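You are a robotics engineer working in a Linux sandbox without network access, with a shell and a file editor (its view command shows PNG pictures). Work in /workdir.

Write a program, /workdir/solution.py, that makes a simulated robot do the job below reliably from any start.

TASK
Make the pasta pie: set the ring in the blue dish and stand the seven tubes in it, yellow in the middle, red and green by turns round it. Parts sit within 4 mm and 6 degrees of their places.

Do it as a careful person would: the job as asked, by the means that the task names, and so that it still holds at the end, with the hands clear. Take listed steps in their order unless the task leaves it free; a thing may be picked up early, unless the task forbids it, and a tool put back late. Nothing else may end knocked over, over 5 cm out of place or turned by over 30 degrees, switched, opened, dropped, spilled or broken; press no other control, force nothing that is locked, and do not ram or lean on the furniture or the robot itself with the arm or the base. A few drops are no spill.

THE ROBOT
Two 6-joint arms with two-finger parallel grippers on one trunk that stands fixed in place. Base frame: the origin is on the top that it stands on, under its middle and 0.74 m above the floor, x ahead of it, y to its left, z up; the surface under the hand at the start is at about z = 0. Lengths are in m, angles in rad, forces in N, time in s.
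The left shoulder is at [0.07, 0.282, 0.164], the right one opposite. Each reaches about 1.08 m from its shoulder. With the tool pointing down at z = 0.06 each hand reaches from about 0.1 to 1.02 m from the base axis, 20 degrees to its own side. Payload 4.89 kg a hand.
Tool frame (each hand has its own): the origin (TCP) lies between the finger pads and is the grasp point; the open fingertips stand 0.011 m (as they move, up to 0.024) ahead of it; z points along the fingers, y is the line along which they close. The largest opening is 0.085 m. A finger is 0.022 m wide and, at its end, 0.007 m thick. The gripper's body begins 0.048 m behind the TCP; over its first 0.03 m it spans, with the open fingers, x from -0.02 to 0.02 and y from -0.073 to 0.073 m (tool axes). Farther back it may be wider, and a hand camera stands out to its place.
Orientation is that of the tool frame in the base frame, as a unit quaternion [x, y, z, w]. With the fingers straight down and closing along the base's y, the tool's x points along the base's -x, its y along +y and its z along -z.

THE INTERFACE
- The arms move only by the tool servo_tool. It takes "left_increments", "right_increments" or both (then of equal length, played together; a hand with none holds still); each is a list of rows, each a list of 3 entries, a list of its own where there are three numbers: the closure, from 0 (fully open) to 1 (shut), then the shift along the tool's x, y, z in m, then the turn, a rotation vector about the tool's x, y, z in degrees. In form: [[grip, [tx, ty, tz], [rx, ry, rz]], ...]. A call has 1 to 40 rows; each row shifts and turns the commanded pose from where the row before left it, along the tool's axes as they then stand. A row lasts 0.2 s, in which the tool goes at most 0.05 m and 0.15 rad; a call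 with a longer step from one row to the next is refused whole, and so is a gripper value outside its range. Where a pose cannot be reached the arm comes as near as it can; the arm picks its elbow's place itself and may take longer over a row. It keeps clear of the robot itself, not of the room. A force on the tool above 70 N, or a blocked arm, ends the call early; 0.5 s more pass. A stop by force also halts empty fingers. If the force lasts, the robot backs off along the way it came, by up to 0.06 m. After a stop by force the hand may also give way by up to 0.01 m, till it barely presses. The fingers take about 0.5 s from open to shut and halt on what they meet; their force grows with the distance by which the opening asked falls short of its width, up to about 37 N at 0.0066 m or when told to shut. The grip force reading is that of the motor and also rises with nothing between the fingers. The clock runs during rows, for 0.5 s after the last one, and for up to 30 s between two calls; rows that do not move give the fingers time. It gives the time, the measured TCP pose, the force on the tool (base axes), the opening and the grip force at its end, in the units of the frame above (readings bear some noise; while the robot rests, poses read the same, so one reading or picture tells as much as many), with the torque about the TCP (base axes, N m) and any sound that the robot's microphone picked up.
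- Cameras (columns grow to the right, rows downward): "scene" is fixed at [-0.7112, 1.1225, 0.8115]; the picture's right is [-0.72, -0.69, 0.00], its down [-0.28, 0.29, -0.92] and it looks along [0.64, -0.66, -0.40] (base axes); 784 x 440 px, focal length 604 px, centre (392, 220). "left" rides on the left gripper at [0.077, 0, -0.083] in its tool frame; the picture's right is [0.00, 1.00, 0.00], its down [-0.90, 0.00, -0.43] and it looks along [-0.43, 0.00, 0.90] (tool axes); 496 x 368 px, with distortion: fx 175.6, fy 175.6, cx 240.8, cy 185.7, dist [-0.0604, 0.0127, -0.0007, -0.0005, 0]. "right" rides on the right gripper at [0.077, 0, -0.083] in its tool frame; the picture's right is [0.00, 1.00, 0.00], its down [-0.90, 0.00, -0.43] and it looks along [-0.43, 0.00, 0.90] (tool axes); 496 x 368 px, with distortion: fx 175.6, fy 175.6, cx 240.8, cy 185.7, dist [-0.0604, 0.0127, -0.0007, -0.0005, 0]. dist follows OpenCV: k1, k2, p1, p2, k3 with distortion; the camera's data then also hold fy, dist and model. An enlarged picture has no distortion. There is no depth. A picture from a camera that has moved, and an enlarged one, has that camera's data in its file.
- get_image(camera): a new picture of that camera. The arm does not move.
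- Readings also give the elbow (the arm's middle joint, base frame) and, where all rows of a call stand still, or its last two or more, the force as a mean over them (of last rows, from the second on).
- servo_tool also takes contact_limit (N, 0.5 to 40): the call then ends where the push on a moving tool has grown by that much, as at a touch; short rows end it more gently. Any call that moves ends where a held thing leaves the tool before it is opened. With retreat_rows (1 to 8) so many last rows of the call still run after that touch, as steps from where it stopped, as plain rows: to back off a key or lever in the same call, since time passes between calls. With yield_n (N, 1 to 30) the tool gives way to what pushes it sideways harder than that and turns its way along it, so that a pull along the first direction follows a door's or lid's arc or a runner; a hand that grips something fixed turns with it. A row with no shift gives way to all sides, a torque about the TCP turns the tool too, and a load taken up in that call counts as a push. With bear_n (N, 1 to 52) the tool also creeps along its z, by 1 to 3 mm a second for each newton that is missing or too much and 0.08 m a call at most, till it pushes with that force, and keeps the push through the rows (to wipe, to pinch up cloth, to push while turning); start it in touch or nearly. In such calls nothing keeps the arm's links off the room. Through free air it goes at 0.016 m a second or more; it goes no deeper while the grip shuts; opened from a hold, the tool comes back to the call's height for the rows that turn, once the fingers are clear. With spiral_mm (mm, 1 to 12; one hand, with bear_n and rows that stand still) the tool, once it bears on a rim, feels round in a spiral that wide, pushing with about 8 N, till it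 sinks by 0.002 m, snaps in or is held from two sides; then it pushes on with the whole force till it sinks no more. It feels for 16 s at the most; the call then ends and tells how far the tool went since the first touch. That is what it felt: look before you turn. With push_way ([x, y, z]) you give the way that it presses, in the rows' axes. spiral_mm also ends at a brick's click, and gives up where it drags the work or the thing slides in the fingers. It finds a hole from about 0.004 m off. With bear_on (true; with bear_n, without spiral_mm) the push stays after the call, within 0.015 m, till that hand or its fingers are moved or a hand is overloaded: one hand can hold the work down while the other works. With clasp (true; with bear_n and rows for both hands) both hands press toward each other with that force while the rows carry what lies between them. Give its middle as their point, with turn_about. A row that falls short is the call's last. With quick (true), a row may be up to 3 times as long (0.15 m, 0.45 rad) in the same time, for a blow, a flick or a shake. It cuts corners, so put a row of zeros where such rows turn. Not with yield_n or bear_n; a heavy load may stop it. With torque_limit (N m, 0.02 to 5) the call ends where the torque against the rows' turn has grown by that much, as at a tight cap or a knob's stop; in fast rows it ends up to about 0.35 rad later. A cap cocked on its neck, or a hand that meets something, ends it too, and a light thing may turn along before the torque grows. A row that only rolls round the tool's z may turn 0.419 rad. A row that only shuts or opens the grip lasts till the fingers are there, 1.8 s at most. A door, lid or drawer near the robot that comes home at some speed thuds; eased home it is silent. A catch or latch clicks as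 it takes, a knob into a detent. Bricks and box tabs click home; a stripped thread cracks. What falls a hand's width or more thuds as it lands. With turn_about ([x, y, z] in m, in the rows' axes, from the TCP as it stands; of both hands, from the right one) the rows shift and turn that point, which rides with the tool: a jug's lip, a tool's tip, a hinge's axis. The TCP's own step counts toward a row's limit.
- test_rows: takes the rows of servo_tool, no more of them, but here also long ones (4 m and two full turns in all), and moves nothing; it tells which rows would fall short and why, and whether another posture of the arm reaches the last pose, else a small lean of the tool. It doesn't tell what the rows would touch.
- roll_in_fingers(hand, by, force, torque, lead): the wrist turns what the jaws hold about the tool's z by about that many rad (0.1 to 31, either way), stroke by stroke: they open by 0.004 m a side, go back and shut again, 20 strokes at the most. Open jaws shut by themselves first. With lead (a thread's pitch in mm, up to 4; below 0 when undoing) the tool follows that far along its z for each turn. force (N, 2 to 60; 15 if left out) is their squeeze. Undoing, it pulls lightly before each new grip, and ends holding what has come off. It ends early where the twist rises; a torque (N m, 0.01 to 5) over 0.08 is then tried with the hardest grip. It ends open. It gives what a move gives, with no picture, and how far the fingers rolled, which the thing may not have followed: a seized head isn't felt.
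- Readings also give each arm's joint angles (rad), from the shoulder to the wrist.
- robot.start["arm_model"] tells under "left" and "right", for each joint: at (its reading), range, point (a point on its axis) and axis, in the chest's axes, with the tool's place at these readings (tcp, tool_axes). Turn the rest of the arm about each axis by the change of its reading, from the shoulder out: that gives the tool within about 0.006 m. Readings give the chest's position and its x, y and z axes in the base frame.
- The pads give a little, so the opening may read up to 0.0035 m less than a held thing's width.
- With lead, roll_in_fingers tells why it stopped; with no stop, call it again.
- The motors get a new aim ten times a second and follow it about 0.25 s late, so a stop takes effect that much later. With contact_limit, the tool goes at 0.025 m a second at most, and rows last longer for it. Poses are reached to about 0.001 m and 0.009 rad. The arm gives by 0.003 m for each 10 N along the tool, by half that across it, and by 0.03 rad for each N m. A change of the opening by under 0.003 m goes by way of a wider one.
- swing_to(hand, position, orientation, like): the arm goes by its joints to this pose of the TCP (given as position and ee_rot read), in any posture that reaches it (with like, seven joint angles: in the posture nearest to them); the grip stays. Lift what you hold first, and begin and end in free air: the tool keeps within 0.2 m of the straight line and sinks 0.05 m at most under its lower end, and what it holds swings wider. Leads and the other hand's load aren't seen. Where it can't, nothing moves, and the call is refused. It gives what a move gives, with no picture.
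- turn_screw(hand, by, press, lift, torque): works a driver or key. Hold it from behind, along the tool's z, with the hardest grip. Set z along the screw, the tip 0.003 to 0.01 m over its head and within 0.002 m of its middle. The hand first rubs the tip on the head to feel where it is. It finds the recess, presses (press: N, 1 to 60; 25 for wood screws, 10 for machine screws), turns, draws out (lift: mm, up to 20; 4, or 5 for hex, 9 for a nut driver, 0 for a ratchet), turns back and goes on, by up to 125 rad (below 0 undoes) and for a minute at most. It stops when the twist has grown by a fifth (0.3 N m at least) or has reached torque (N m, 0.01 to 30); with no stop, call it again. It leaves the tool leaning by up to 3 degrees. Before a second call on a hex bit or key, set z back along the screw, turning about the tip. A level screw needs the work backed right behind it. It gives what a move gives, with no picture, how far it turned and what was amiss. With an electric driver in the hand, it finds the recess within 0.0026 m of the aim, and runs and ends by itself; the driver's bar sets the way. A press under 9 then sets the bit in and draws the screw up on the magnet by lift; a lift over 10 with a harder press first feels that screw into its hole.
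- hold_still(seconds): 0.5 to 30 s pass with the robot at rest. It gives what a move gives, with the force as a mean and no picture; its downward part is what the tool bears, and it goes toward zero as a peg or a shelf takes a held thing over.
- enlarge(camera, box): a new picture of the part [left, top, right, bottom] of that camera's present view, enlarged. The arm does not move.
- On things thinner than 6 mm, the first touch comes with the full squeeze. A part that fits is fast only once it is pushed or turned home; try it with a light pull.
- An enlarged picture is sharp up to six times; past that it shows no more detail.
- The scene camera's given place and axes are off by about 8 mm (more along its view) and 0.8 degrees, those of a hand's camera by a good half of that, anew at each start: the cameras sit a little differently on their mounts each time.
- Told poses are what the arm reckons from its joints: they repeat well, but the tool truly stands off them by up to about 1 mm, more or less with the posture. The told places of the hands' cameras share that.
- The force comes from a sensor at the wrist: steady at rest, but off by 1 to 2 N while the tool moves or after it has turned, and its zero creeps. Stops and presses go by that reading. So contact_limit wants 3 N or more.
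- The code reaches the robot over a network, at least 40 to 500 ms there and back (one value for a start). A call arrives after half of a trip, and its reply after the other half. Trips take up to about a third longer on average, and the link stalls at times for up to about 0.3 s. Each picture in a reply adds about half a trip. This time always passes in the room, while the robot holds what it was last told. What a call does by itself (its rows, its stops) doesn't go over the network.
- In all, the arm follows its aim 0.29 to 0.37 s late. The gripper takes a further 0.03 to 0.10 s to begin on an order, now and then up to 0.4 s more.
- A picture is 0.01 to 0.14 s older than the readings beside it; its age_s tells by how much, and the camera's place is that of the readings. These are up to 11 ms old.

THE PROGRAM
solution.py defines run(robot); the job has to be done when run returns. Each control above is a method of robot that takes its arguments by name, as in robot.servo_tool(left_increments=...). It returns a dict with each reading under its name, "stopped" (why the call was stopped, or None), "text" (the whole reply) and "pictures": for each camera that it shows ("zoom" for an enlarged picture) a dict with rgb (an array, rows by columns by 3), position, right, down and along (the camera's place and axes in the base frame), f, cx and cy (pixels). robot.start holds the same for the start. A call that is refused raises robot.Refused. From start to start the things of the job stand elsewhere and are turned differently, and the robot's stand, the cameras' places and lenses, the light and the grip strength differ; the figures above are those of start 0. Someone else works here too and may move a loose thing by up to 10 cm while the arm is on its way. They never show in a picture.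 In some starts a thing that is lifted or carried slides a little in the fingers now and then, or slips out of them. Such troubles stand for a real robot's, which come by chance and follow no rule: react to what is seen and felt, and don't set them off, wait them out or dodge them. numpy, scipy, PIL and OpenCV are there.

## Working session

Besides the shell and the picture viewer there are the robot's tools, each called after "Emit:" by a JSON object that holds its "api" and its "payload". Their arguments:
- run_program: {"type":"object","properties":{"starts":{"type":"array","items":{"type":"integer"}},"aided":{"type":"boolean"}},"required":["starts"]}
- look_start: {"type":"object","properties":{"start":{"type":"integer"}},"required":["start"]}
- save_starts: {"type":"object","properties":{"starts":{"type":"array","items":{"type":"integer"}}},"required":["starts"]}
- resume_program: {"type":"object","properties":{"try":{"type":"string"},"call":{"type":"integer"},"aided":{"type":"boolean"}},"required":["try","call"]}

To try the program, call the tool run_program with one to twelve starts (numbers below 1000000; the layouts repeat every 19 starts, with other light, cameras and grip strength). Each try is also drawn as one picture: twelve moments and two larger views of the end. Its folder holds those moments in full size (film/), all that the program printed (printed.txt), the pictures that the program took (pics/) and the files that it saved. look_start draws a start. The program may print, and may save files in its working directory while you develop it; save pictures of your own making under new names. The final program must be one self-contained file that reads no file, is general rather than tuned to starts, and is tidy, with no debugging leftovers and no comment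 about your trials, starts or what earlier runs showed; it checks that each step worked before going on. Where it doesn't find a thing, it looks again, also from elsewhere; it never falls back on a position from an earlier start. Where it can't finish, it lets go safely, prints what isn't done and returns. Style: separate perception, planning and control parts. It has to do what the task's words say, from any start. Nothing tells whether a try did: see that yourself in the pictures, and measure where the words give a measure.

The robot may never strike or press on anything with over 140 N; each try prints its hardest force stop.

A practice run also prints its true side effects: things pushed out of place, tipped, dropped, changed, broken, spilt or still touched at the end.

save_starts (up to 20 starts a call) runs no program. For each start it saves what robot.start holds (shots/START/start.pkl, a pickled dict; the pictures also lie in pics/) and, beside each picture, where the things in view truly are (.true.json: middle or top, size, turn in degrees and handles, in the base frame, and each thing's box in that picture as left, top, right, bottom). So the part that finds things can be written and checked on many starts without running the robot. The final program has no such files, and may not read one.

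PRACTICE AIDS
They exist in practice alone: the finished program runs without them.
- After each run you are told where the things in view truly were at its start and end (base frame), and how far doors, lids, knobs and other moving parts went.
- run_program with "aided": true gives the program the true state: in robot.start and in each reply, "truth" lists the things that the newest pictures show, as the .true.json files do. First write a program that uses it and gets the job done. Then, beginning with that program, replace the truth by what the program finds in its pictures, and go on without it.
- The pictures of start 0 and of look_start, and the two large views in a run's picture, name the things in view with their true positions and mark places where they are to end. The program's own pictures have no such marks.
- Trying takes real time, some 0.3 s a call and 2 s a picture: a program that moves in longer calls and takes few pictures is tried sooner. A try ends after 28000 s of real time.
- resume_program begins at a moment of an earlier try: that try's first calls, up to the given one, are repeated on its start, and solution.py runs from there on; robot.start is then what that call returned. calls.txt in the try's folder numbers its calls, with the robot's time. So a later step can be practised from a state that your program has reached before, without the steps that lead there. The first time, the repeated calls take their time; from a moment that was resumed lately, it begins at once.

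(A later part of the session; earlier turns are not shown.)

View /workdir/dev/m0.png

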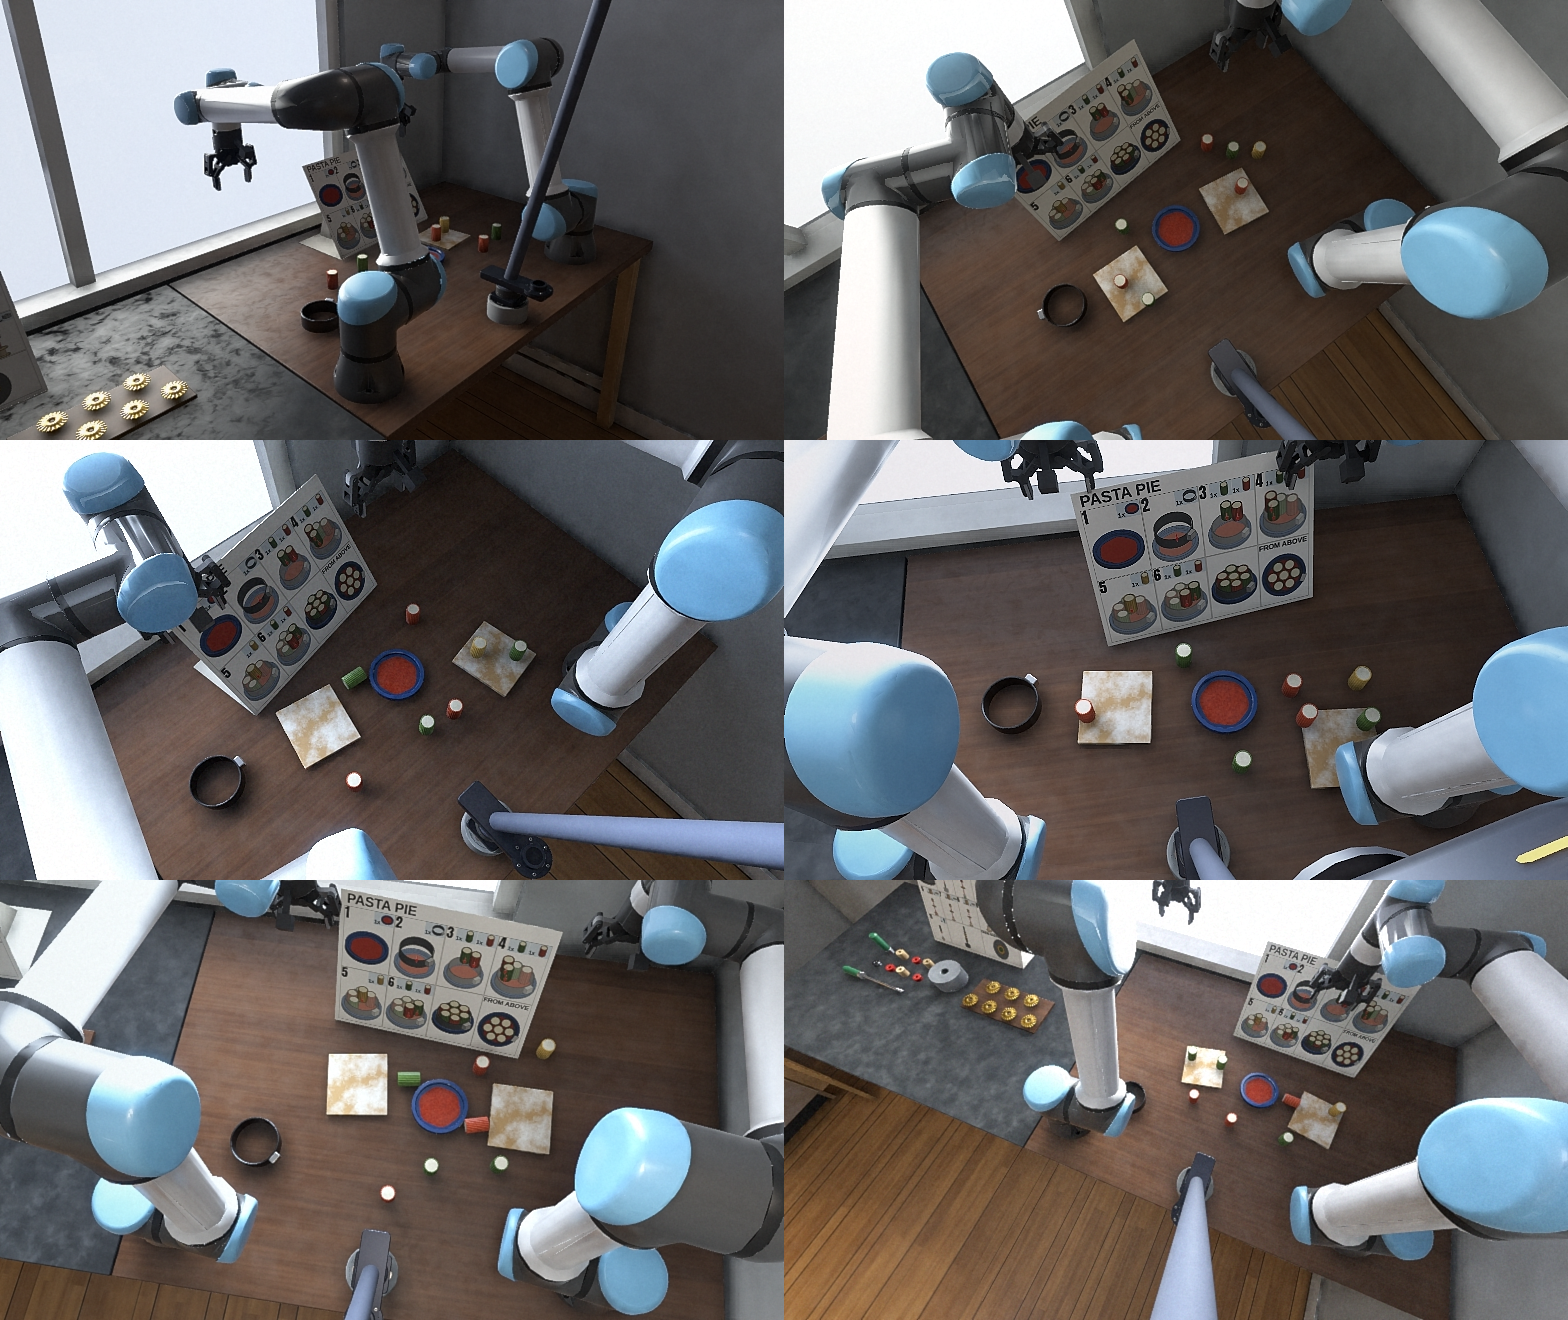

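View /workdir/dev/m6.png

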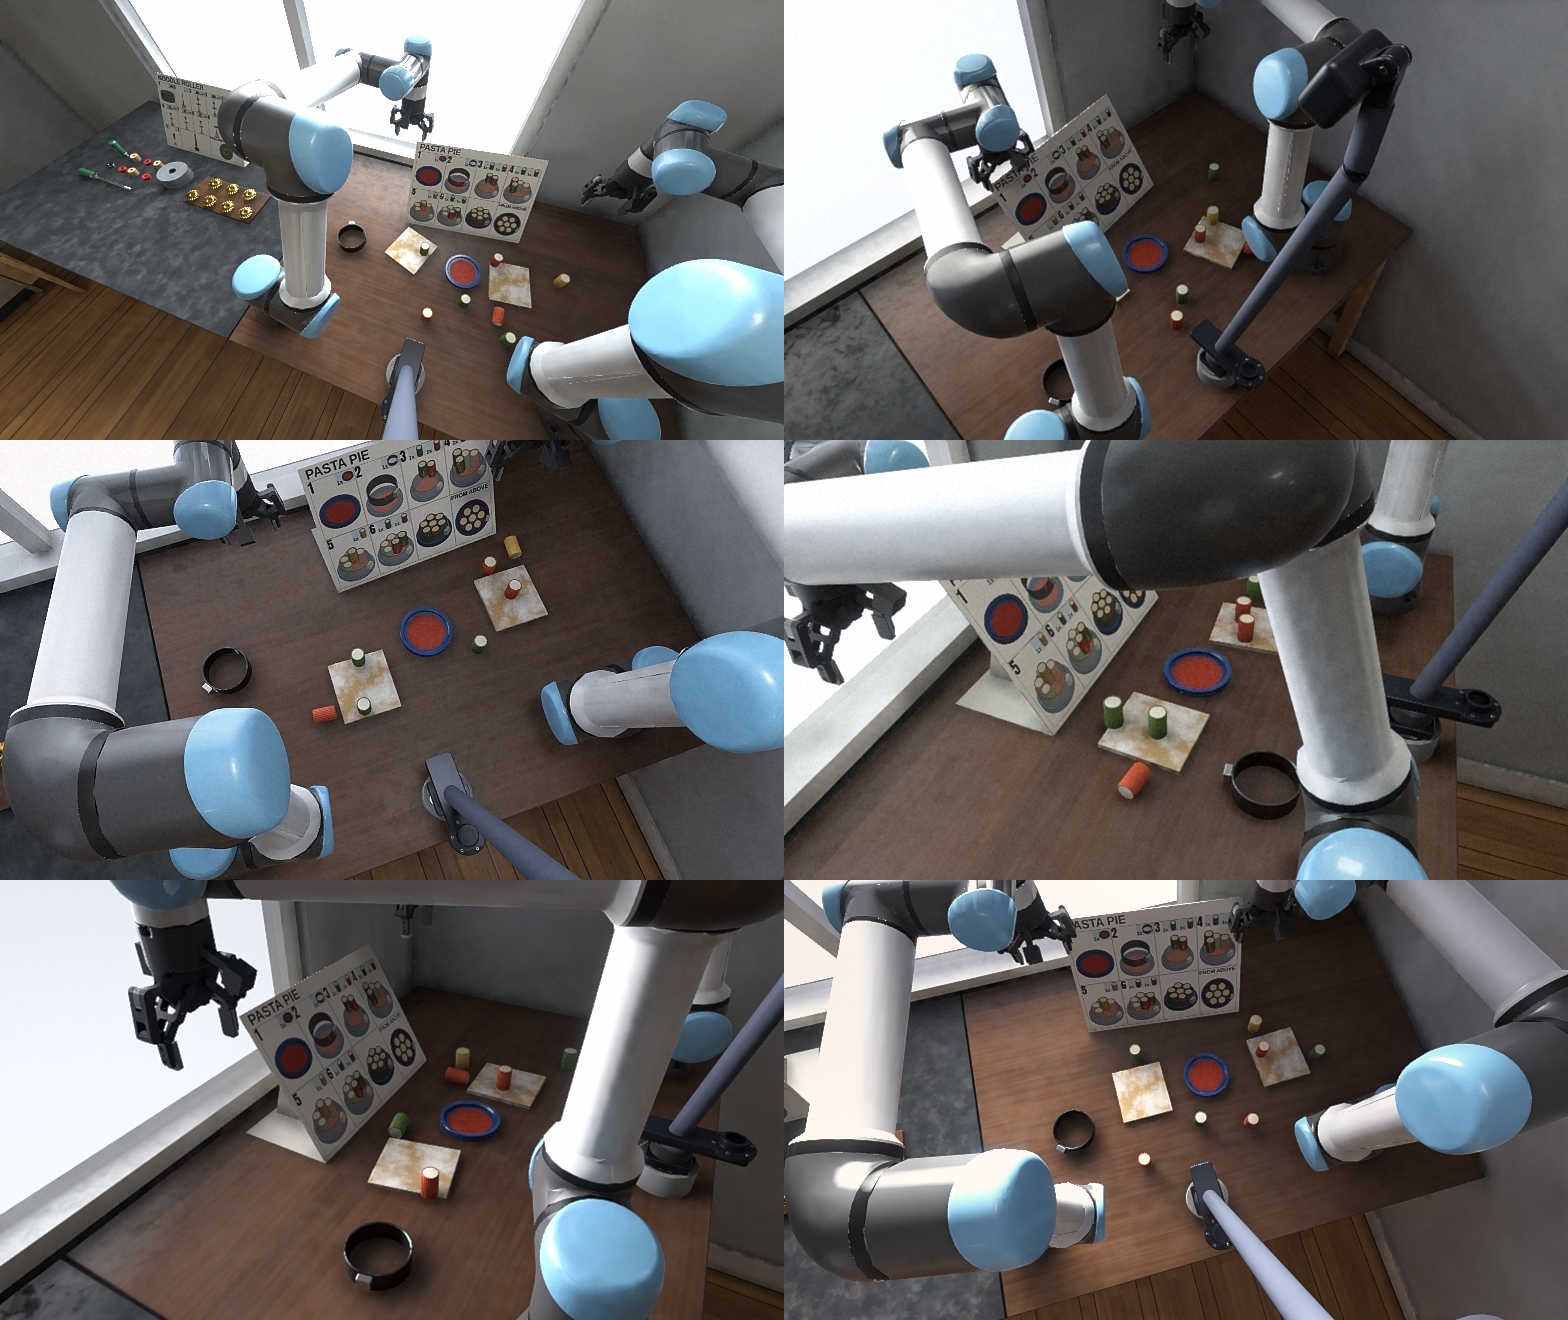

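View /workdir/dev/m12.png

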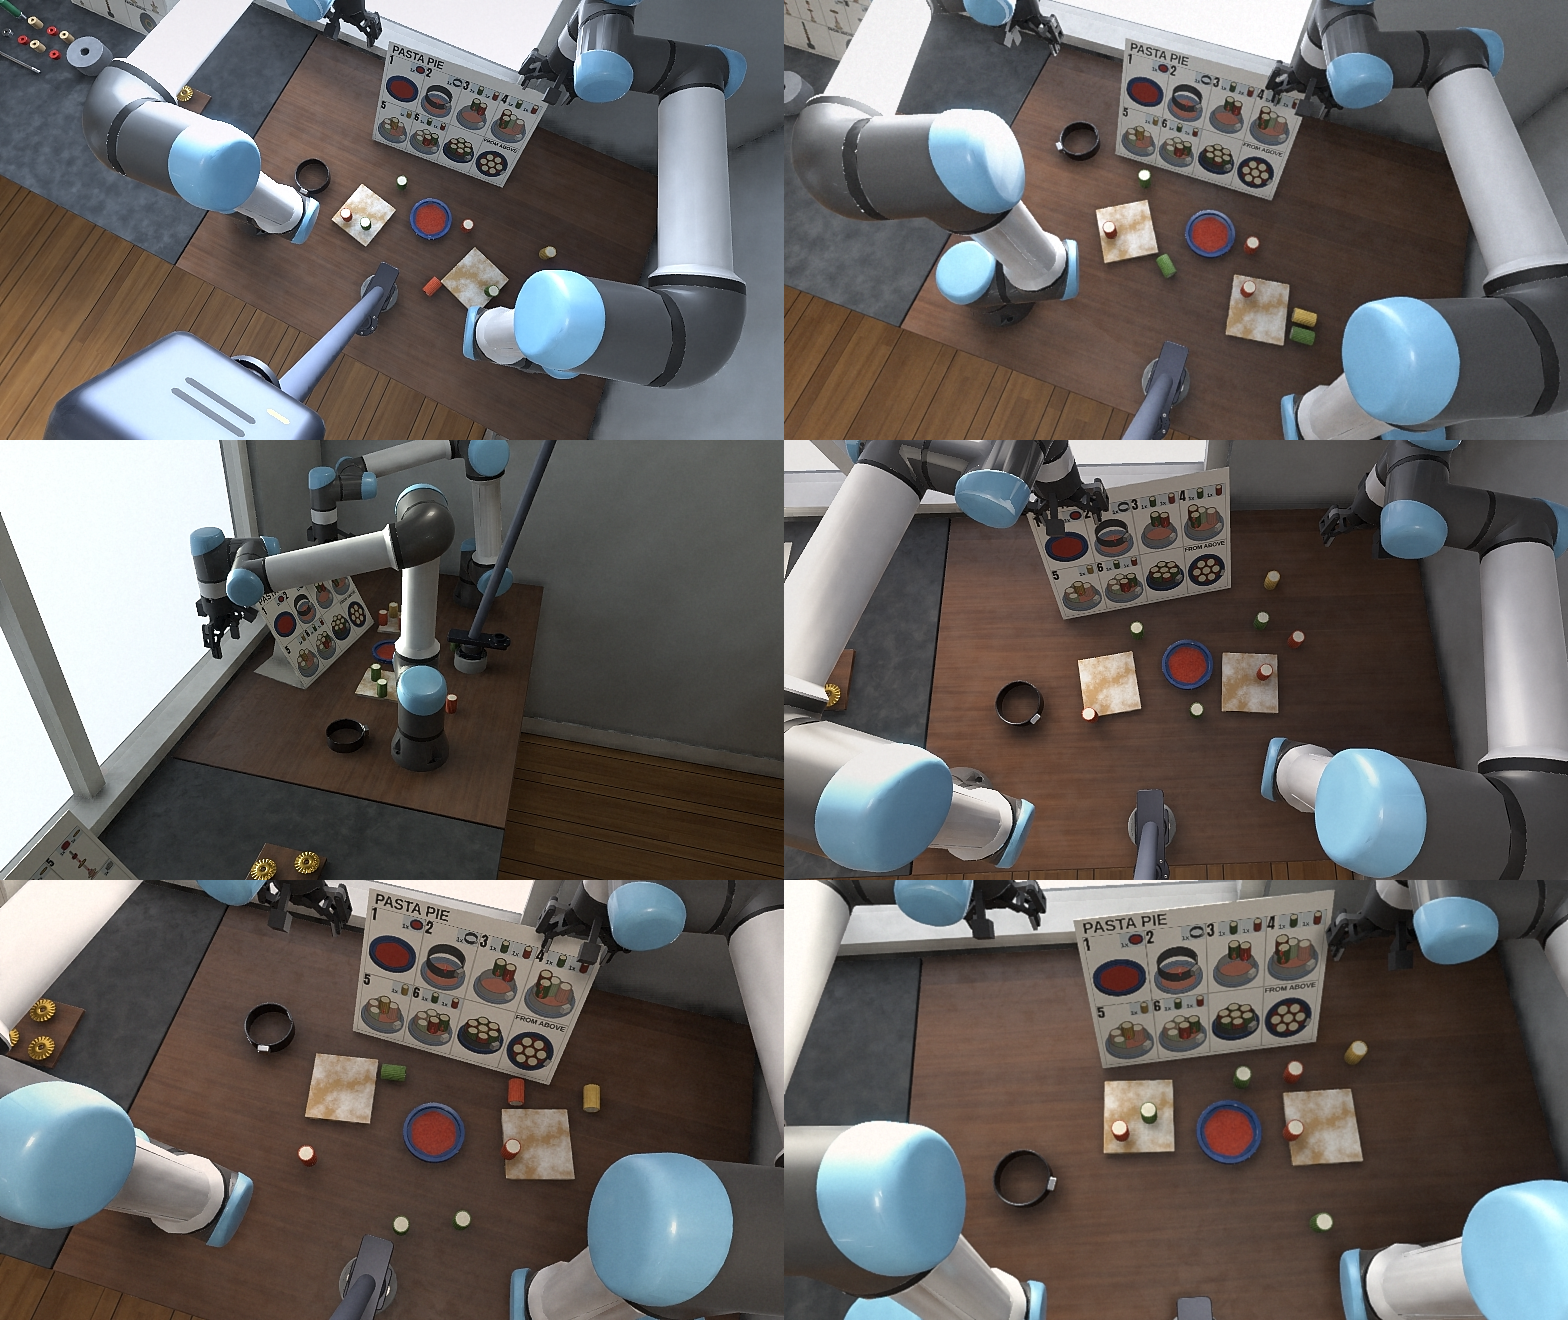

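```bash
cd /workdir; python3 - <<'E'
import json
for s in (13,16):
    for t in json.load(open(f'shots/{s}/pics/000_scene.true.json'))['things']: print(t)
E
cat > solution.py <<'E'
import numpy as np
def run(robot):
    tr = robot.start.get('truth')
    print(tr)
    print([m for m in dir(robot) if not m.startswith('_')])
    for box in ([290,0,420,100],[410,0,550,100],[300,90,430,190],[420,80,550,180],[400,210,490,290],[195,260,285,335],[330,210,400,270],[440,150,600,230]):
        r = robot.enlarge(camera='scene', box=box)
        print(r.keys(), r['text'], {k:(v if k!='rgb' else v.shape) for k,v in r['pictures']['zoom'].items()})
    r = robot.enlarge(camera='left', box=[0,0,496,368])
    print(r.keys(), r['text'], {k:(v if k!='rgb' else v.shape) for k,v in r['pictures']['zoom'].items()})
    r = robot.enlarge(camera='left', box=[140,150,340,350])
    print(r.keys(), r['text'], {k:(v if k!='rgb' else v.shape) for k,v in r['pictures']['zoom'].items()})
    r = robot.servo_tool(left_increments=[[0,[0,0,-0.04],[0,0,0]]]*2)
    print(r.keys(), r['text'], list(r['pictures']))
    r = robot.get_image(camera='left')
    print(r.keys(), r['text'], list(r['pictures']))
    r = robot.test_rows(left_increments=[[0,[0.2,0,0],[0,0,0]],[0,[0.0,0,0],[0,90,0]],[0,[0.0,1.0,0],[0,0,0]]])
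    print(r)
    r = robot.hold_still(seconds=0.5)
    print(r)
E
```

```text
{'name': 'baking ring', 'centre': [0.486, 0.413, 0.017], 'size': [0.112, 0.099, 0.034], 'yaw': 135.0, 'tilt': 0, 'foot_top_z': [0.0, 0.034], 'box': [272, 121, 317, 161]}
{'name': 'filled pasta tube', 'centre': [0.23, -0.249, 0.015], 'size': [0.03, 0.03, 0.048], 'yaw': -179.0, 'tilt': 90, 'foot_top_z': [-0.006, 0.036], 'box': [507, 308, 533, 327]}
{'name': 'filled pasta tube', 'centre': [0.278, 0.238, 0.034], 'size': [0.03, 0.03, 0.048], 'yaw': -50.0, 'tilt': 0, 'foot_top_z': [0.01, 0.058], 'box': [318, 221, 334, 239]}
{'name': 'filled pasta tube', 'centre': [0.436, 0.209, 0.024], 'size': [0.03, 0.03, 0.048], 'yaw': 137.0, 'tilt': 0, 'foot_top_z': [0.0, 0.048], 'box': [354, 170, 367, 189]}
{'name': 'filled pasta tube', 'centre': [0.353, -0.091, 0.024], 'size': [0.03, 0.03, 0.048], 'yaw': -144.0, 'tilt': 0, 'foot_top_z': [0.0, 0.048], 'box': [460, 237, 475, 255]}
{'name': 'filled pasta tube', 'centre': [0.243, 0.084, 0.015], 'size': [0.03, 0.03, 0.048], 'yaw': 138.0, 'tilt': 90, 'foot_top_z': [-0.003, 0.032], 'box': [372, 254, 393, 278]}
{'name': 'filled pasta tube', 'centre': [0.247, -0.111, 0.034], 'size': [0.03, 0.03, 0.048], 'yaw': -82.0, 'tilt': 0, 'foot_top_z': [0.01, 0.058], 'box': [456, 280, 472, 298]}
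{'name': 'filled pasta tube', 'centre': [0.189, -0.254, 0.015], 'size': [0.03, 0.03, 0.048], 'yaw': -177.0, 'tilt': 90, 'foot_top_z': [-0.005, 0.036], 'box': [505, 326, 531, 345]}
{'name': 'leaflet', 'centre': [0.587, 0.102, 0.133], 'size': [0.42, 0.193, 0.265], 'yaw': -90.0, 'tilt': 0, 'foot_top_z': [0.0, 0.265], 'box': [331, 38, 521, 200]}
{'name': 'iron pie dish', 'centre': [0.355, 0.011, 0.009], 'size': [0.12, 0.12, 0.017], 'yaw': -90.0, 'tilt': 0, 'foot_top_z': [0.0, 0.017], 'box': [401, 210, 451, 258]}
{'name': 'baking ring', 'centre': [0.425, 0.347, 0.017], 'size': [0.112, 0.099, 0.034], 'yaw': -171.0, 'tilt': 0, 'foot_top_z': [0.0, 0.034], 'box': [244, 123, 295, 175]}
{'name': 'filled pasta tube', 'centre': [0.458, -0.323, 0.015], 'size': [0.03, 0.03, 0.048], 'yaw': 98.0, 'tilt': 90, 'foot_top_z': [-0.006, 0.036], 'box': [583, 204, 600, 232]}
{'name': 'filled pasta tube', 'centre': [0.189, 0.178, 0.024], 'size': [0.03, 0.03, 0.048], 'yaw': 76.0, 'tilt': 0, 'foot_top_z': [0.0, 0.048], 'box': [298, 265, 317, 287]}
{'name': 'filled pasta tube', 'centre': [0.404, 0.071, 0.015], 'size': [0.03, 0.03, 0.048], 'yaw': 9.0, 'tilt': 90, 'foot_top_z': [-0.006, 0.036], 'box': [381, 184, 406, 201]}
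{'name': 'filled pasta tube', 'centre': [0.305, -0.187, 0.034], 'size': [0.03, 0.03, 0.048], 'yaw': 63.0, 'tilt': 0, 'foot_top_z': [0.01, 0.058], 'box': [501, 258, 521, 280]}
{'name': 'filled pasta tube', 'centre': [0.113, -0.027, 0.024], 'size': [0.03, 0.03, 0.048], 'yaw': 141.0, 'tilt': 0, 'foot_top_z': [0.0, 0.048], 'box': [393, 336, 410, 356]}
{'name': 'filled pasta tube', 'centre': [0.43, -0.176, 0.015], 'size': [0.03, 0.03, 0.048], 'yaw': 100.0, 'tilt': 90, 'foot_top_z': [-0.003, 0.032], 'box': [508, 198, 524, 226]}
{'name': 'filled pasta tube', 'centre': [0.152, -0.13, 0.024], 'size': [0.03, 0.03, 0.048], 'yaw': 13.0, 'tilt': 0, 'foot_top_z': [0.0, 0.048], 'box': [452, 330, 471, 351]}
{'name': 'leaflet', 'centre': [0.569, -0.03, 0.133], 'size': [0.42, 0.193, 0.265], 'yaw': -91.0, 'tilt': 0, 'foot_top_z': [0.0, 0.265], 'box': [353, 7, 606, 205]}
{'name': 'floured board', 'centre': [0.346, 0.162, 0.005], 'size': [0.13, 0.14, 0.01], 'yaw': -80.0, 'tilt': 0, 'foot_top_z': [0.0, 0.01], 'box': [305, 174, 379, 245]}
{'name': 'floured board', 'centre': [0.34, -0.238, 0.005], 'size': [0.13, 0.14, 0.01], 'yaw': -74.0, 'tilt': 0, 'foot_top_z': [0.0, 0.01], 'box': [501, 229, 575, 300]}
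{'name': 'iron pie dish', 'centre': [0.305, -0.039, 0.009], 'size': [0.12, 0.12, 0.017], 'yaw': -90.0, 'tilt': 0, 'foot_top_z': [0.0, 0.017], 'box': [403, 223, 465, 283]}
```

Emit:
{"api": "run_program", "payload": {"starts": [17], "aided": true}}

```text
start 17: the program ran to its end; ended at 6 s after 14 calls; force stops 0; side effects: none; picture: runs/003_start17/film.png
truly, at the start (base frame, m): baking ring middle [0.289, 0.282, 0.017], turned -106.0 degrees; filled pasta tube middle [0.491, -0.344, 0.024], turned -173.0 degrees; filled pasta tube middle [0.364, 0.109, 0.034], turned -92.0 degrees; filled pasta tube middle [0.455, -0.123, 0.024], turned -30.0 degrees; filled pasta tube middle [0.344, -0.203, 0.034], turned 76.0 degrees; filled pasta tube middle [0.394, 0.056, 0.034], turned -128.0 degrees; filled pasta tube middle [0.459, -0.22, 0.024], turned -67.0 degrees; filled pasta tube middle [0.179, -0.232, 0.024], turned 167.0 degrees; leaflet middle [0.609, -0.061, 0.133], turned -86.0 degrees; floured board middle [0.355, -0.264, 0.005], turned -90.0 degrees; iron pie dish middle [0.355, -0.089, 0.009], turned -90.0 degrees; floured board middle [0.397, 0.076, 0.005], turned -92.0 degrees
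truly, at the end (base frame, m): baking ring middle [0.289, 0.282, 0.017], turned -106.0 degrees; filled pasta tube middle [0.491, -0.344, 0.024], turned -173.0 degrees; filled pasta tube middle [0.364, 0.109, 0.034], turned -92.0 degrees; filled pasta tube middle [0.455, -0.123, 0.024], turned -30.0 degrees; filled pasta tube middle [0.344, -0.203, 0.034], turned 76.0 degrees; filled pasta tube middle [0.394, 0.056, 0.034], turned -128.0 degrees; filled pasta tube middle [0.459, -0.22, 0.024], turned -67.0 degrees; filled pasta tube middle [0.179, -0.232, 0.024], turned 167.0 degrees; leaflet middle [0.609, -0.061, 0.133], turned -86.0 degrees; floured board middle [0.355, -0.264, 0.005], turned -90.0 degrees; iron pie dish middle [0.355, -0.089, 0.009], turned -90.0 degrees
.0, 0.0], [0.0, 0.0, 1.0]]', 'time_s': 5.5, 'left_position': [0.6616, 0.2631, 0.3285], 'left_ee_rot': [0.0, 1.0, 0.0, 0.001], 'left_contact_force': [0.7, -1.3, -0.4], 'left_mean force': [0.89, -1.46, -0.29], 'left_wrist_torque': [0.18, 0.1, -0.01], 'left_width': 0.0851, 'left_grasp_force': 0.0, 'left_joint angles': [0.038, 0.274, 0.0, 1.304, 1.578, 1.571, 0.038], 'left_elbow': [0.175, 0.409, 0.5729], 'right_position': [0.5726, -0.305, 0.2523], 'right_ee_rot': [0.0, 1.0, 0.001, 0.0], 'right_contact_force': [0.2, -0.1, 0.4], 'right_mean force': [0.07, 0.1, 0.39], 'right_wrist_torque': [0.02, 0.02, 0.0], 'right_width': 0.0851, 'right_grasp_force': 0.1, 'right_joint angles': [-0.037, 0.065, 0.0, 1.749, 1.813, 1.569, -0.038], 'right_elbow': [0.087, -0.414, 0.588], 'chest position': [0.0001, 0.0, 0.1641], 'chest axes': [[1.0, 0.0, 0.0], [0.0, 1.0, 0.0], [0.0, 0.0, 1.0]], 'truth': [{'name': 'baking ring', 'centre': [0.289, 0.282, 0.017], 'size': [0.112, 0.099, 0.034], 'yaw': -106.0, 'tilt': 0, 'foot_top_z':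 [0.0, 0.034]}, {'name': 'filled pasta tube', 'centre': [0.491, -0.344, 0.024], 'size': [0.03, 0.03, 0.048], 'yaw': -173.0, 'tilt': 0, 'foot_top_z': [0.0, 0.048]}, {'name': 'filled pasta tube', 'centre': [0.364, 0.109, 0.034], 'size': [0.03, 0.03, 0.048], 'yaw': -92.0, 'tilt': 0, 'foot_top_z': [0.01, 0.058]}, {'name': 'filled pasta tube', 'centre': [0.455, -0.123, 0.024], 'size': [0.03, 0.03, 0.048], 'yaw': -30.0, 'tilt': 0, 'foot_top_z': [0.0, 0.048]}, {'name': 'filled pasta tube', 'centre': [0.344, -0.203, 0.034], 'size': [0.03, 0.03, 0.048], 'yaw': 76.0, 'tilt': 0, 'foot_top_z': [0.01, 0.058]}, {'name': 'filled pasta tube', 'centre': [0.394, 0.056, 0.034], 'size': [0.03, 0.03, 0.048], 'yaw': -128.0, 'tilt': 0, 'foot_top_z': [0.01, 0.058]}, {'name': 'filled pasta tube', 'centre': [0.459, -0.22, 0.024], 'size': [0.03, 0.03, 0.048], 'yaw': -67.0, 'tilt': 0, 'foot_top_z': [0.0, 0.048]}, {'name': 'filled pasta tube', 'centre': [0.179, -0.232, 0.024], 'size': [0.03, 0.03, 0.048], 'yaw': 167.0, 'tilt': 0, 'foot_top_z': [0.0, 0.048]}, {'name': 'leaflet', 'centre': [0.609, -0.061, 0.133], 'size': [0.42, 0.193, 0.265], 'yaw': -86.0, 'tilt': 0, 'foot_top_z': [0.0, 0.265]}, {'name': 'floured board', 'centre': [0.355, -0.264, 0.005], 'size': [0.13, 0.14, 0.01], 'yaw': -90.0, 'tilt': 0, 'foot_top_z': [0.0, 0.01]}, {'name': 'iron pie dish', 'centre': [0.355, -0.089, 0.009], 'size': [0.12, 0.12, 0.017], 'yaw': -90.0, 'tilt': 0, 'foot_top_z': [0.0, 0.017]}], 'pictures': {}}
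```

```bash
cd /workdir; ls runs/003_start17 runs/003_start17/pics; cut -c1-900 runs/003_start17/printed.txt | grep -v '^right_\|^chest' | head -150; cat runs/003_start17/calls.txt | cut -c1-200
```

```text
runs/003_start17:
calls.txt
film
film.png
pics
printed.txt
solution.py

runs/003_start17/pics:
000_left.json
000_left.png
000_right.json
000_right.png
000_scene.json
000_scene.png
001_zoom.json
001_zoom.png
002_zoom.json
002_zoom.png
003_zoom.json
003_zoom.png
004_zoom.json
004_zoom.png
005_zoom.json
005_zoom.png
006_zoom.json
006_zoom.png
007_zoom.json
007_zoom.png
008_zoom.json
008_zoom.png
009_zoom.json
009_zoom.png
010_zoom.json
010_zoom.png
012_left.json
012_left.png
[{'name': 'baking ring', 'centre': [0.289, 0.282, 0.017], 'size': [0.112, 0.099, 0.034], 'yaw': -106.0, 'tilt': 0, 'foot_top_z': [0.0, 0.034]}, {'name': 'filled pasta tube', 'centre': [0.491, -0.344, 0.024], 'size': [0.03, 0.03, 0.048], 'yaw': -173.0, 'tilt': 0, 'foot_top_z': [0.0, 0.048]}, {'name': 'filled pasta tube', 'centre': [0.364, 0.109, 0.034], 'size': [0.03, 0.03, 0.048], 'yaw': -92.0, 'tilt': 0, 'foot_top_z': [0.01, 0.058]}, {'name': 'filled pasta tube', 'centre': [0.455, -0.123, 0.024], 'size': [0.03, 0.03, 0.048], 'yaw': -30.0, 'tilt': 0, 'foot_top_z': [0.0, 0.048]}, {'name': 'filled pasta tube', 'centre': [0.344, -0.203, 0.034], 'size': [0.03, 0.03, 0.048], 'yaw': 76.0, 'tilt': 0, 'foot_top_z': [0.01, 0.058]}, {'name': 'filled pasta tube', 'centre': [0.394, 0.056, 0.034], 'size': [0.03, 0.03, 0.048], 'yaw': -128.0, 'tilt': 0, 'foot_top_z': [0.01, 0.058]}, {'name': 'filled pa
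['Refused', 'start']
dict_keys(['stopped', 'text', '4.40 times; it has an f, cx and cy of its own', 'truth', 'pictures']) 4.40 times; it has an f, cx and cy of its own {'position': array([0.1059, 0.0273, 1.0061]), 'right': array([-0.0539, -0.9985,  0.    ]), 'down': array([-0.9502,  0.0513, -0.3073]), 'along': array([ 0.3069, -0.0166, -0.9516]), 'f': 2456.7, 'cx': 554.8, 'cy': 968.0, 'age_s': 0.018, 'rgb': (440, 784, 3)}
dict_keys(['stopped', 'text', '4.40 times; it has an f, cx and cy of its own', 'truth', 'pictures']) 4.40 times; it has an f, cx and cy of its own {'position': array([0.1059, 0.0273, 1.0061]), 'right': array([-0.0539, -0.9985,  0.    ]), 'down': array([-0.9502,  0.0513, -0.3073]), 'along': array([ 0.3069, -0.0166, -0.9516]), 'f': 2456.7, 'cx': 4.8, 'cy': 968.0, 'age_s': 0.021, 'rgb': (440, 784, 3)}
dict_keys(['stopped', 'text', '4.40 times; it has an f, cx and cy of its own', 'truth', 'pictures']) 4.40 times; it has an f, cx and cy of its own {'position': array([0.1059, 0.0273, 1.0061]), 'right': array([-0.0539, -0.9985,  0.    ]), 'down': array([-0.9502,  0.0513, -0.3073]), 'along': array([ 0.3069, -0.0166, -0.9516]), 'f': 2456.7, 'cx': 510.8, 'cy': 572.0, 'age_s': 0.037, 'rgb': (440, 784, 3)}
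dict_keys(['stopped', 'text', '4.40 times; it has an f, cx and cy of its own', 'truth', 'pictures']) 4.40 times; it has an f, cx and cy of its own {'position': array([0.1059, 0.0273, 1.0061]), 'right': array([-0.0539, -0.9985,  0.    ]), 'down': array([-0.9502,  0.0513, -0.3073]), 'along': array([ 0.3069, -0.0166, -0.9516]), 'f': 2456.7, 'cx': -17.2, 'cy': 616.0, 'age_s': 0.039, 'rgb': (440, 784, 3)}
dict_keys(['stopped', 'text', '5.50 times; it has an f, cx and cy of its own', 'truth', 'pictures']) 5.50 times; it has an f, cx and cy of its own {'position': array([0.1059, 0.0273, 1.0061]), 'right': array([-0.0539, -0.9985,  0.    ]), 'down': array([-0.9502,  0.0513, -0.3073]), 'along': array([ 0.3069, -0.0166, -0.9516]), 'f': 3070.9, 'cx': 100.5, 'cy': 55.0, 'age_s': 0.041, 'rgb': (440, 784, 3)}
dict_keys(['stopped', 'text', '5.87 times; it has an f, cx and cy of its own', 'truth', 'pictures']) 5.87 times; it has an f, cx and cy of its own {'position': array([0.1059, 0.0273, 1.0061]), 'right': array([-0.0539, -0.9985,  0.    ]), 'down': array([-0.9502,  0.0513, -0.3073]), 'along': array([ 0.3069, -0.0166, -0.9516]), 'f': 3275.7, 'cx': 1283.7, 'cy': -234.7, 'age_s': 0.034, 'rgb': (440, 784, 3)}
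dict_keys(['stopped', 'text', '7.33 times; it has an f, cx and cy of its own', 'truth', 'pictures']) 7.33 times; it has an f, cx and cy of its own {'position': array([0.1059, 0.0273, 1.0061]), 'right': array([-0.0539, -0.9985,  0.    ]), 'down': array([-0.9502,  0.0513, -0.3073]), 'along': array([ 0.3069, -0.0166, -0.9516]), 'f': 4094.6, 'cx': 590.0, 'cy': 73.3, 'age_s': 0.016, 'rgb': (440, 784, 3)}
dict_keys(['stopped', 'text', '4.90 times; it has an f, cx and cy of its own', 'truth', 'pictures']) 4.90 times; it has an f, cx and cy of its own {'position': array([0.1059, 0.0273, 1.0061]), 'right': array([-0.0539, -0.9985,  0.    ]), 'down': array([-0.9502,  0.0513, -0.3073]), 'along': array([ 0.3069, -0.0166, -0.9516]), 'f': 2735.9, 'cx': -235.2, 'cy': 367.0, 'age_s': 0.032, 'rgb': (440, 784, 3)}
dict_keys(['stopped', 'text', '0.93 times; it has an f, cx and cy of its own', 'truth', 'pictures']) 0.93 times; it has an f, cx and cy of its own {'position': array([0.5851, 0.2632, 0.3317]), 'right': array([-6.e-04,  1.e+00, -4.e-04]), 'down': array([9.025e-01, 8.000e-04, 4.306e-01]), 'along': array([ 4.306e-01, -2.000e-04, -9.025e-01]), 'f': 162.9, 'cx': 240.0, 'cy': 185.3, 'age_s': 0.027, 'rgb': (369, 496, 3)}
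dict_keys(['stopped', 'text', '1.74 times; it has an f, cx and cy of its own', 'truth', 'pictures']) 1.74 times; it has an f, cx and cy of its own {'position': array([0.5851, 0.2632, 0.3317]), 'right': array([-6.e-04,  1.e+00, -4.e-04]), 'down': array([9.025e-01, 8.000e-04, 4.307e-01]), 'along': array([ 4.307e-01, -2.000e-04, -9.025e-01]), 'f': 306.2, 'cx': 249.1, 'cy': 63.4, 'age_s': 0.029, 'rgb': (369, 496, 3)}
dict_keys(['stopped', 'text', 'time_s', 'left_position', 'left_ee_rot', 'left_contact_force', 'left_wrist_torque', 'left_width', 'left_grasp_force', 'left_joint angles', 'left_elbow', 'right_position', 'right_ee_rot', 'right_contact_force', 'right_wrist_torque', 'right_width', 'right_grasp_force', 'right_joint angles', 'right_elbow', "left joints allow a turn about the tool's z of", 'chest position', 'chest axes', 'truth', 'pictures']) time_s: 3.9
left_position: [0.6614, 0.2632, 0.3285]
left_ee_rot: [0.0, 1.0, 0.0, 0.001]
left_contact_force: [1.0, -0.5, -0.3]
left_wrist_torque: [0.07, 0.15, -0.01]
left_width: 0.0851
left_grasp_force: 0.0
left_joint angles: [0.038, 0.272, 0.0, 1.306, 1.58, 1.571, 0.038]
left_elbow: [0.1739, 0.409, 0.573]
left joints allow a turn about the tool's z of: [2.967, -2.967]
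dict_keys(['stopped', 'text', 'taken', 'truth', 'pictures']) taken ['left']
{'stopped': None, 'text': "left hand would fall short: row 3 (row 3: the arm would meet the robot's body; short by 0.404 m and 0.0 rad; no clear posture reaches the last pose from here)", 'left hand would fall short': "row 3 (row 3: the arm would meet the robot's body; short by 0.404 m and 0.0 rad; no clear posture reaches the last pose from here)", 'truth': [{'name': 'baking ring', 'centre': [0.289, 0.282, 0.017], 'size': [0.112, 0.099, 0.034], 'yaw': -106.0, 'tilt': 0, 'foot_top_z': [0.0, 0.034]}, {'name': 'filled pasta tube', 'centre': [0.491, -0.344, 0.024], 'size': [0.03, 0.03, 0.048], 'yaw': -173.0, 'tilt': 0, 'foot_top_z': [0.0, 0.048]}, {'name': 'filled pasta tube', 'centre': [0.364, 0.109, 0.034], 'size': [0.03, 0.03, 0.048], 'yaw': -92.0, 'tilt': 0, 'foot_top_z': [0.01, 0.058]}, {'name': 'filled pasta tube', 'centre': [0.455, -0.123, 0.024], 'size': [0.03, 0.03, 0.048], 'yaw': 
{'stopped': None, 'text': 'time_s: 5.5\nleft_position: [0.6616, 0.2631, 0.3285]\nleft_ee_rot: [0.0, 1.0, 0.0, 0.001]\nleft_contact_force: [0.7, -1.3, -0.4]\nleft_mean force: [0.89, -1.46, -0.29]\nleft_wrist_torque: [0.18, 0.1, -0.01]\nleft_width: 0.0851\nleft_grasp_force: 0.0\nleft_joint angles: [0.038, 0.274, 0.0, 1.304, 1.578, 1.571, 0.038]\nleft_elbow: [0.175, 0.409, 0.5729]\nright_position: [0.5726, -0.305, 0.2523]\nright_ee_rot: [0.0, 1.0, 0.001, 0.0]\nright_contact_force: [0.2, -0.1, 0.4]\nright_mean force: [0.07, 0.1, 0.39]\nright_wrist_torque: [0.02, 0.02, 0.0]\nright_width: 0.0851\nright_grasp_force: 0.1\nright_joint angles: [-0.037, 0.065, 0.0, 1.749, 1.813, 1.569, -0.038]\nright_elbow: [0.087, -0.414, 0.588]\nchest position: [0.0001, 0.0, 0.1641]\nchest axes: [[1.0, 0.0, 0.0], [0.0, 1.0, 0.0], [0.0, 0.0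, 1.0]]', 'time_s': 5.5, 'left_position': [0.6616, 0.2631, 0.3285], 'left_e
1 0.3 s enlarge
2 0.5 s enlarge
3 0.8 s enlarge
4 1.1 s enlarge
5 1.3 s enlarge
6 1.6 s enlarge
7 1.8 s enlarge
8 2.1 s enlarge
9 2.3 s enlarge
10 2.6 s enlarge
11 3.9 s servo_tool
12 4.1 s get_image
13 4.3 s test_rows
14 5.5 s hold_still
```

```bash
cd /workdir; cat > dev/mont.py <<'E'
import sys,cv2,numpy as np
out=sys.argv[1]; cols=int(sys.argv[2]); ims=[cv2.imread(f) for f in sys.argv[3:]]
h=max(i.shape[0] for i in ims); w=max(i.shape[1] for i in ims)
rows=-(-len(ims)//cols)
M=np.zeros((rows*h,cols*w,3),np.uint8)
for k,i in enumerate(ims):
    cv2.putText(i,sys.argv[3+k].split('/')[-1][:-4],(3,12),0,0.45,(0,255,255),1)
    M[k//cols*h:k//cols*h+i.shape[0],k%cols*w:k%cols*w+i.shape[1]]=i
cv2.imwrite(out,M)
E
python3 dev/mont.py dev/a.png 2 runs/003_start17/pics/00[1-8]_zoom.png
```

```text
(no output)
```

View /workdir/dev/a.png

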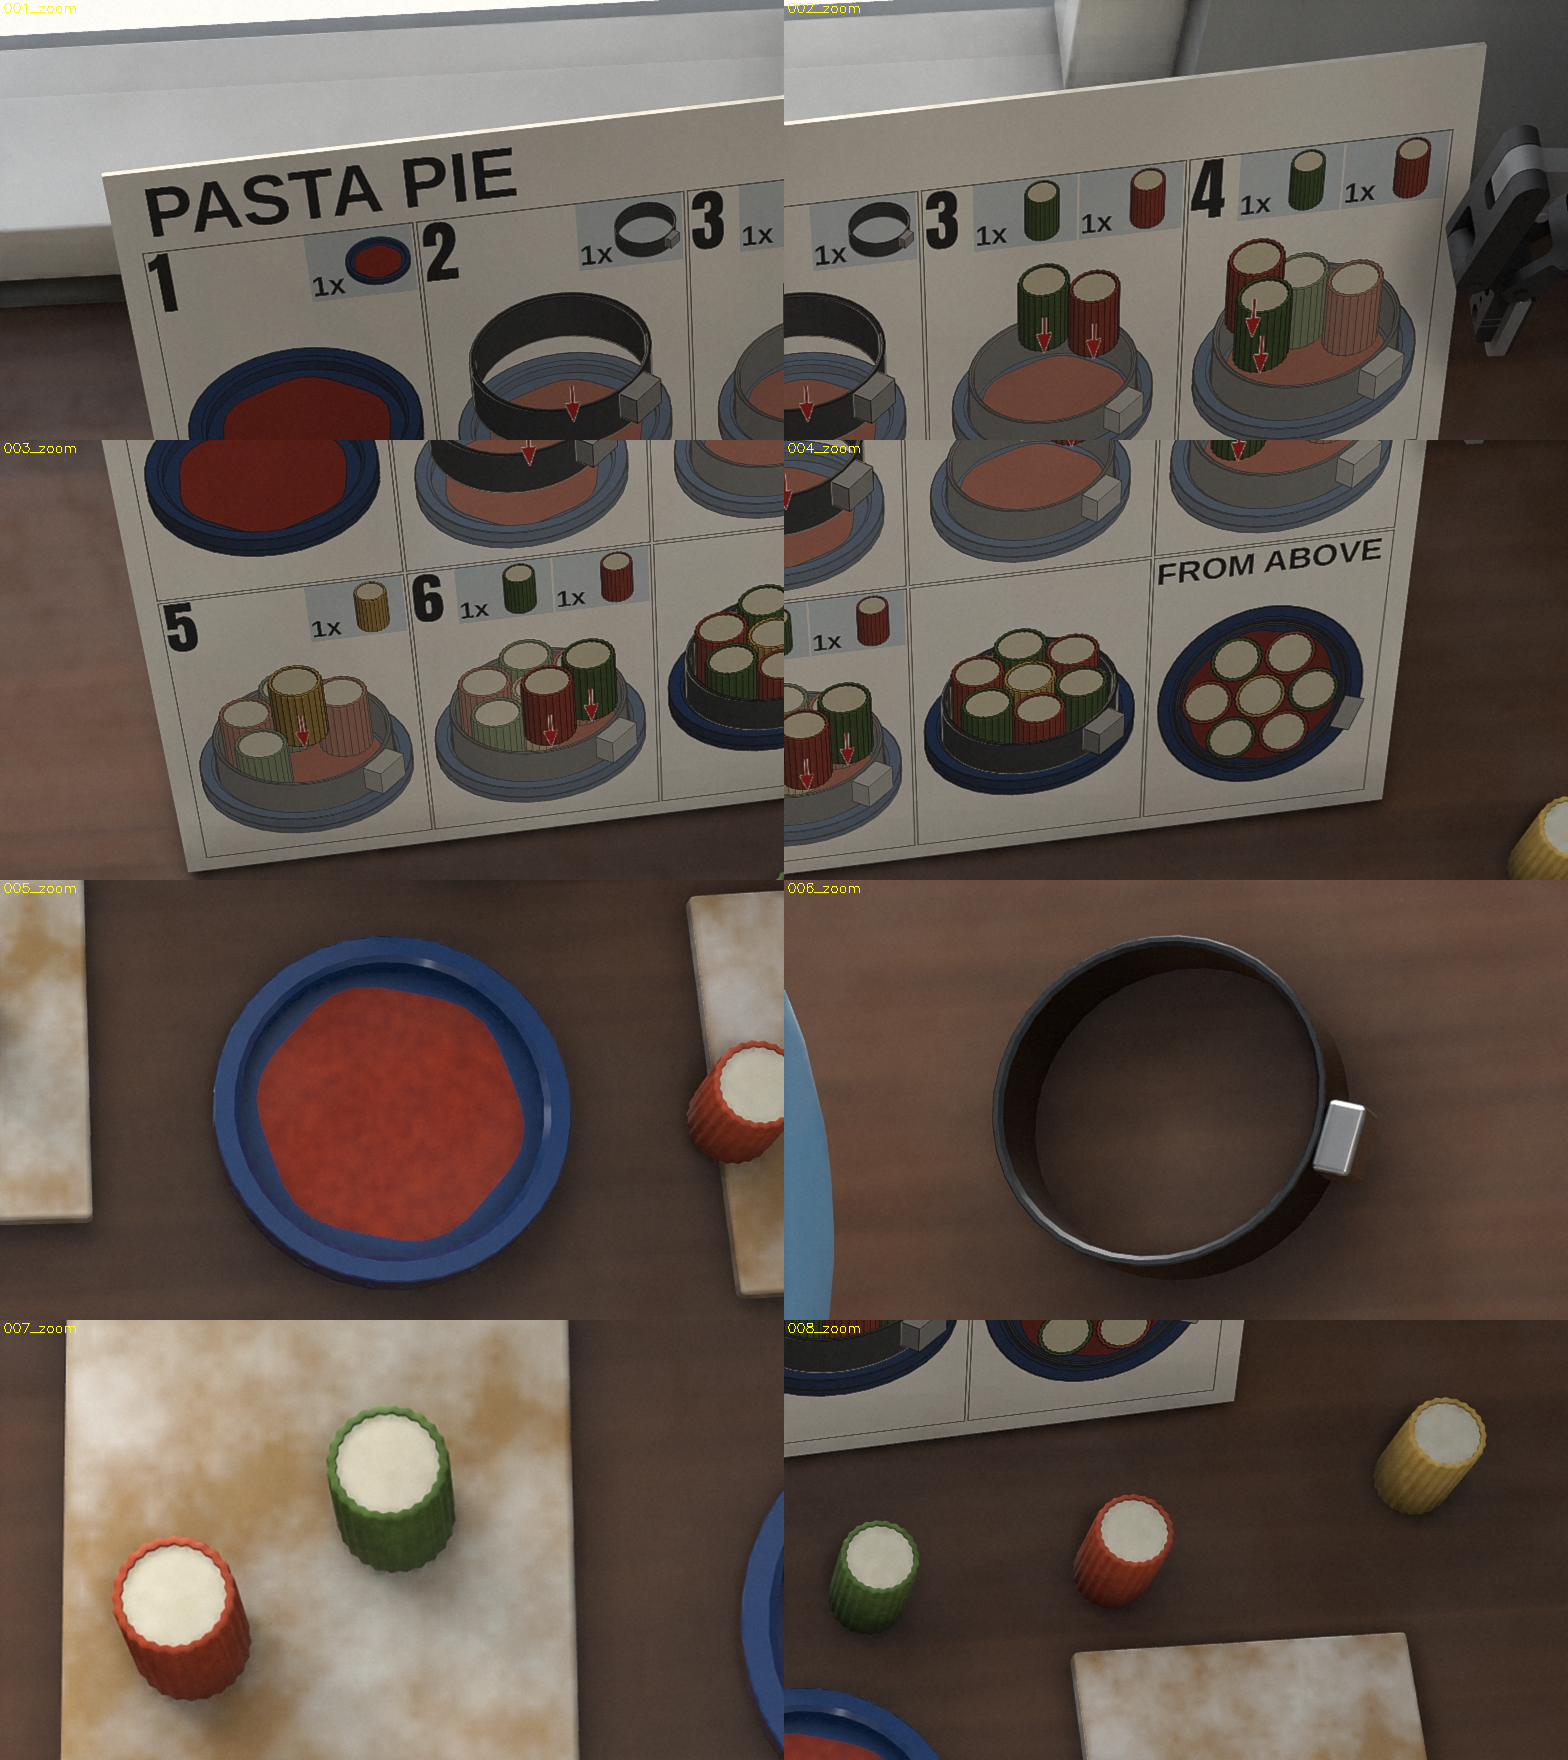

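```bash
cd /workdir; cat > dev/rect.py <<'E'
import json,cv2,numpy as np
from scipy.optimize import least_squares
D='runs/003_start17/pics/'
def cam(n): return json.load(open(D+f'00{n}_zoom.json'))
def nrm(n,p):
    c=cam(n); return [(p[0]-c['cx'])/c['f'],(p[1]-c['cy'])/c['f']]
q=np.array([nrm(1,(103,176)),nrm(2,(1485-784,46)),nrm(4,(1382-784,799-440)),nrm(3,(189,872-440))])
c=cam(1); R=np.array([c['right'],c['down'],c['along']]); P=np.array(c['position'])
def pts(x):
    cx,cy,yaw,lean,H,W=x
    u=np.array([np.cos(yaw),np.sin(yaw),0]); b=np.array([-u[1],u[0],0]); v=b*np.sin(lean)+np.array([0,0,np.cos(lean)])
    o=np.array([cx,cy,0.002])
    return np.array([o-u*W/2+v*H,o+u*W/2+v*H,o+u*W/2,o-u*W/2])
def res(x):
    p=(pts(x)-P)@R.T
    return ((p[:,:2]/p[:,2:]-q)*2456).ravel()
r=least_squares(res,[0.5,-0.06,-1.5,0.4,0.29,0.42]); print(r.x,np.degrees(r.x[2:4]),r.fun,pts(r.x))
H,W=r.x[4:]
S=8000
dst=np.float32([[0,0],[W*S,0],[W*S,H*S],[0,H*S]])-np.float32([W*S-1800,H*S-1100])
c=cam(4); src=np.float32(q*c['f']+[c['cx'],c['cy']])
im=cv2.warpPerspective(cv2.imread(D+'004_zoom.png'),cv2.getPerspectiveTransform(src,dst),(1800,1100),flags=cv2.INTER_CUBIC)
cv2.imwrite('dev/a.png',cv2.convertScaleAbs(im,alpha=1.8)[100:,800:])
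E
python3 dev/rect.py
```

```text
[ 0.51818274 -0.06126928 -1.49121995  0.53182793  0.29781784  0.41815418] [-85.44060949  30.47149593] [ 0.37063988  0.17967813  0.06973381 -0.24039237 -0.11172838  0.05358177
 -0.42834658  0.01605657] [[ 0.65211106  0.15915162  0.2586837 ]
 [ 0.68535115 -0.25767929  0.2586837 ]
 [ 0.53480278 -0.26968474  0.002     ]
 [ 0.50156269  0.14714618  0.002     ]]
```

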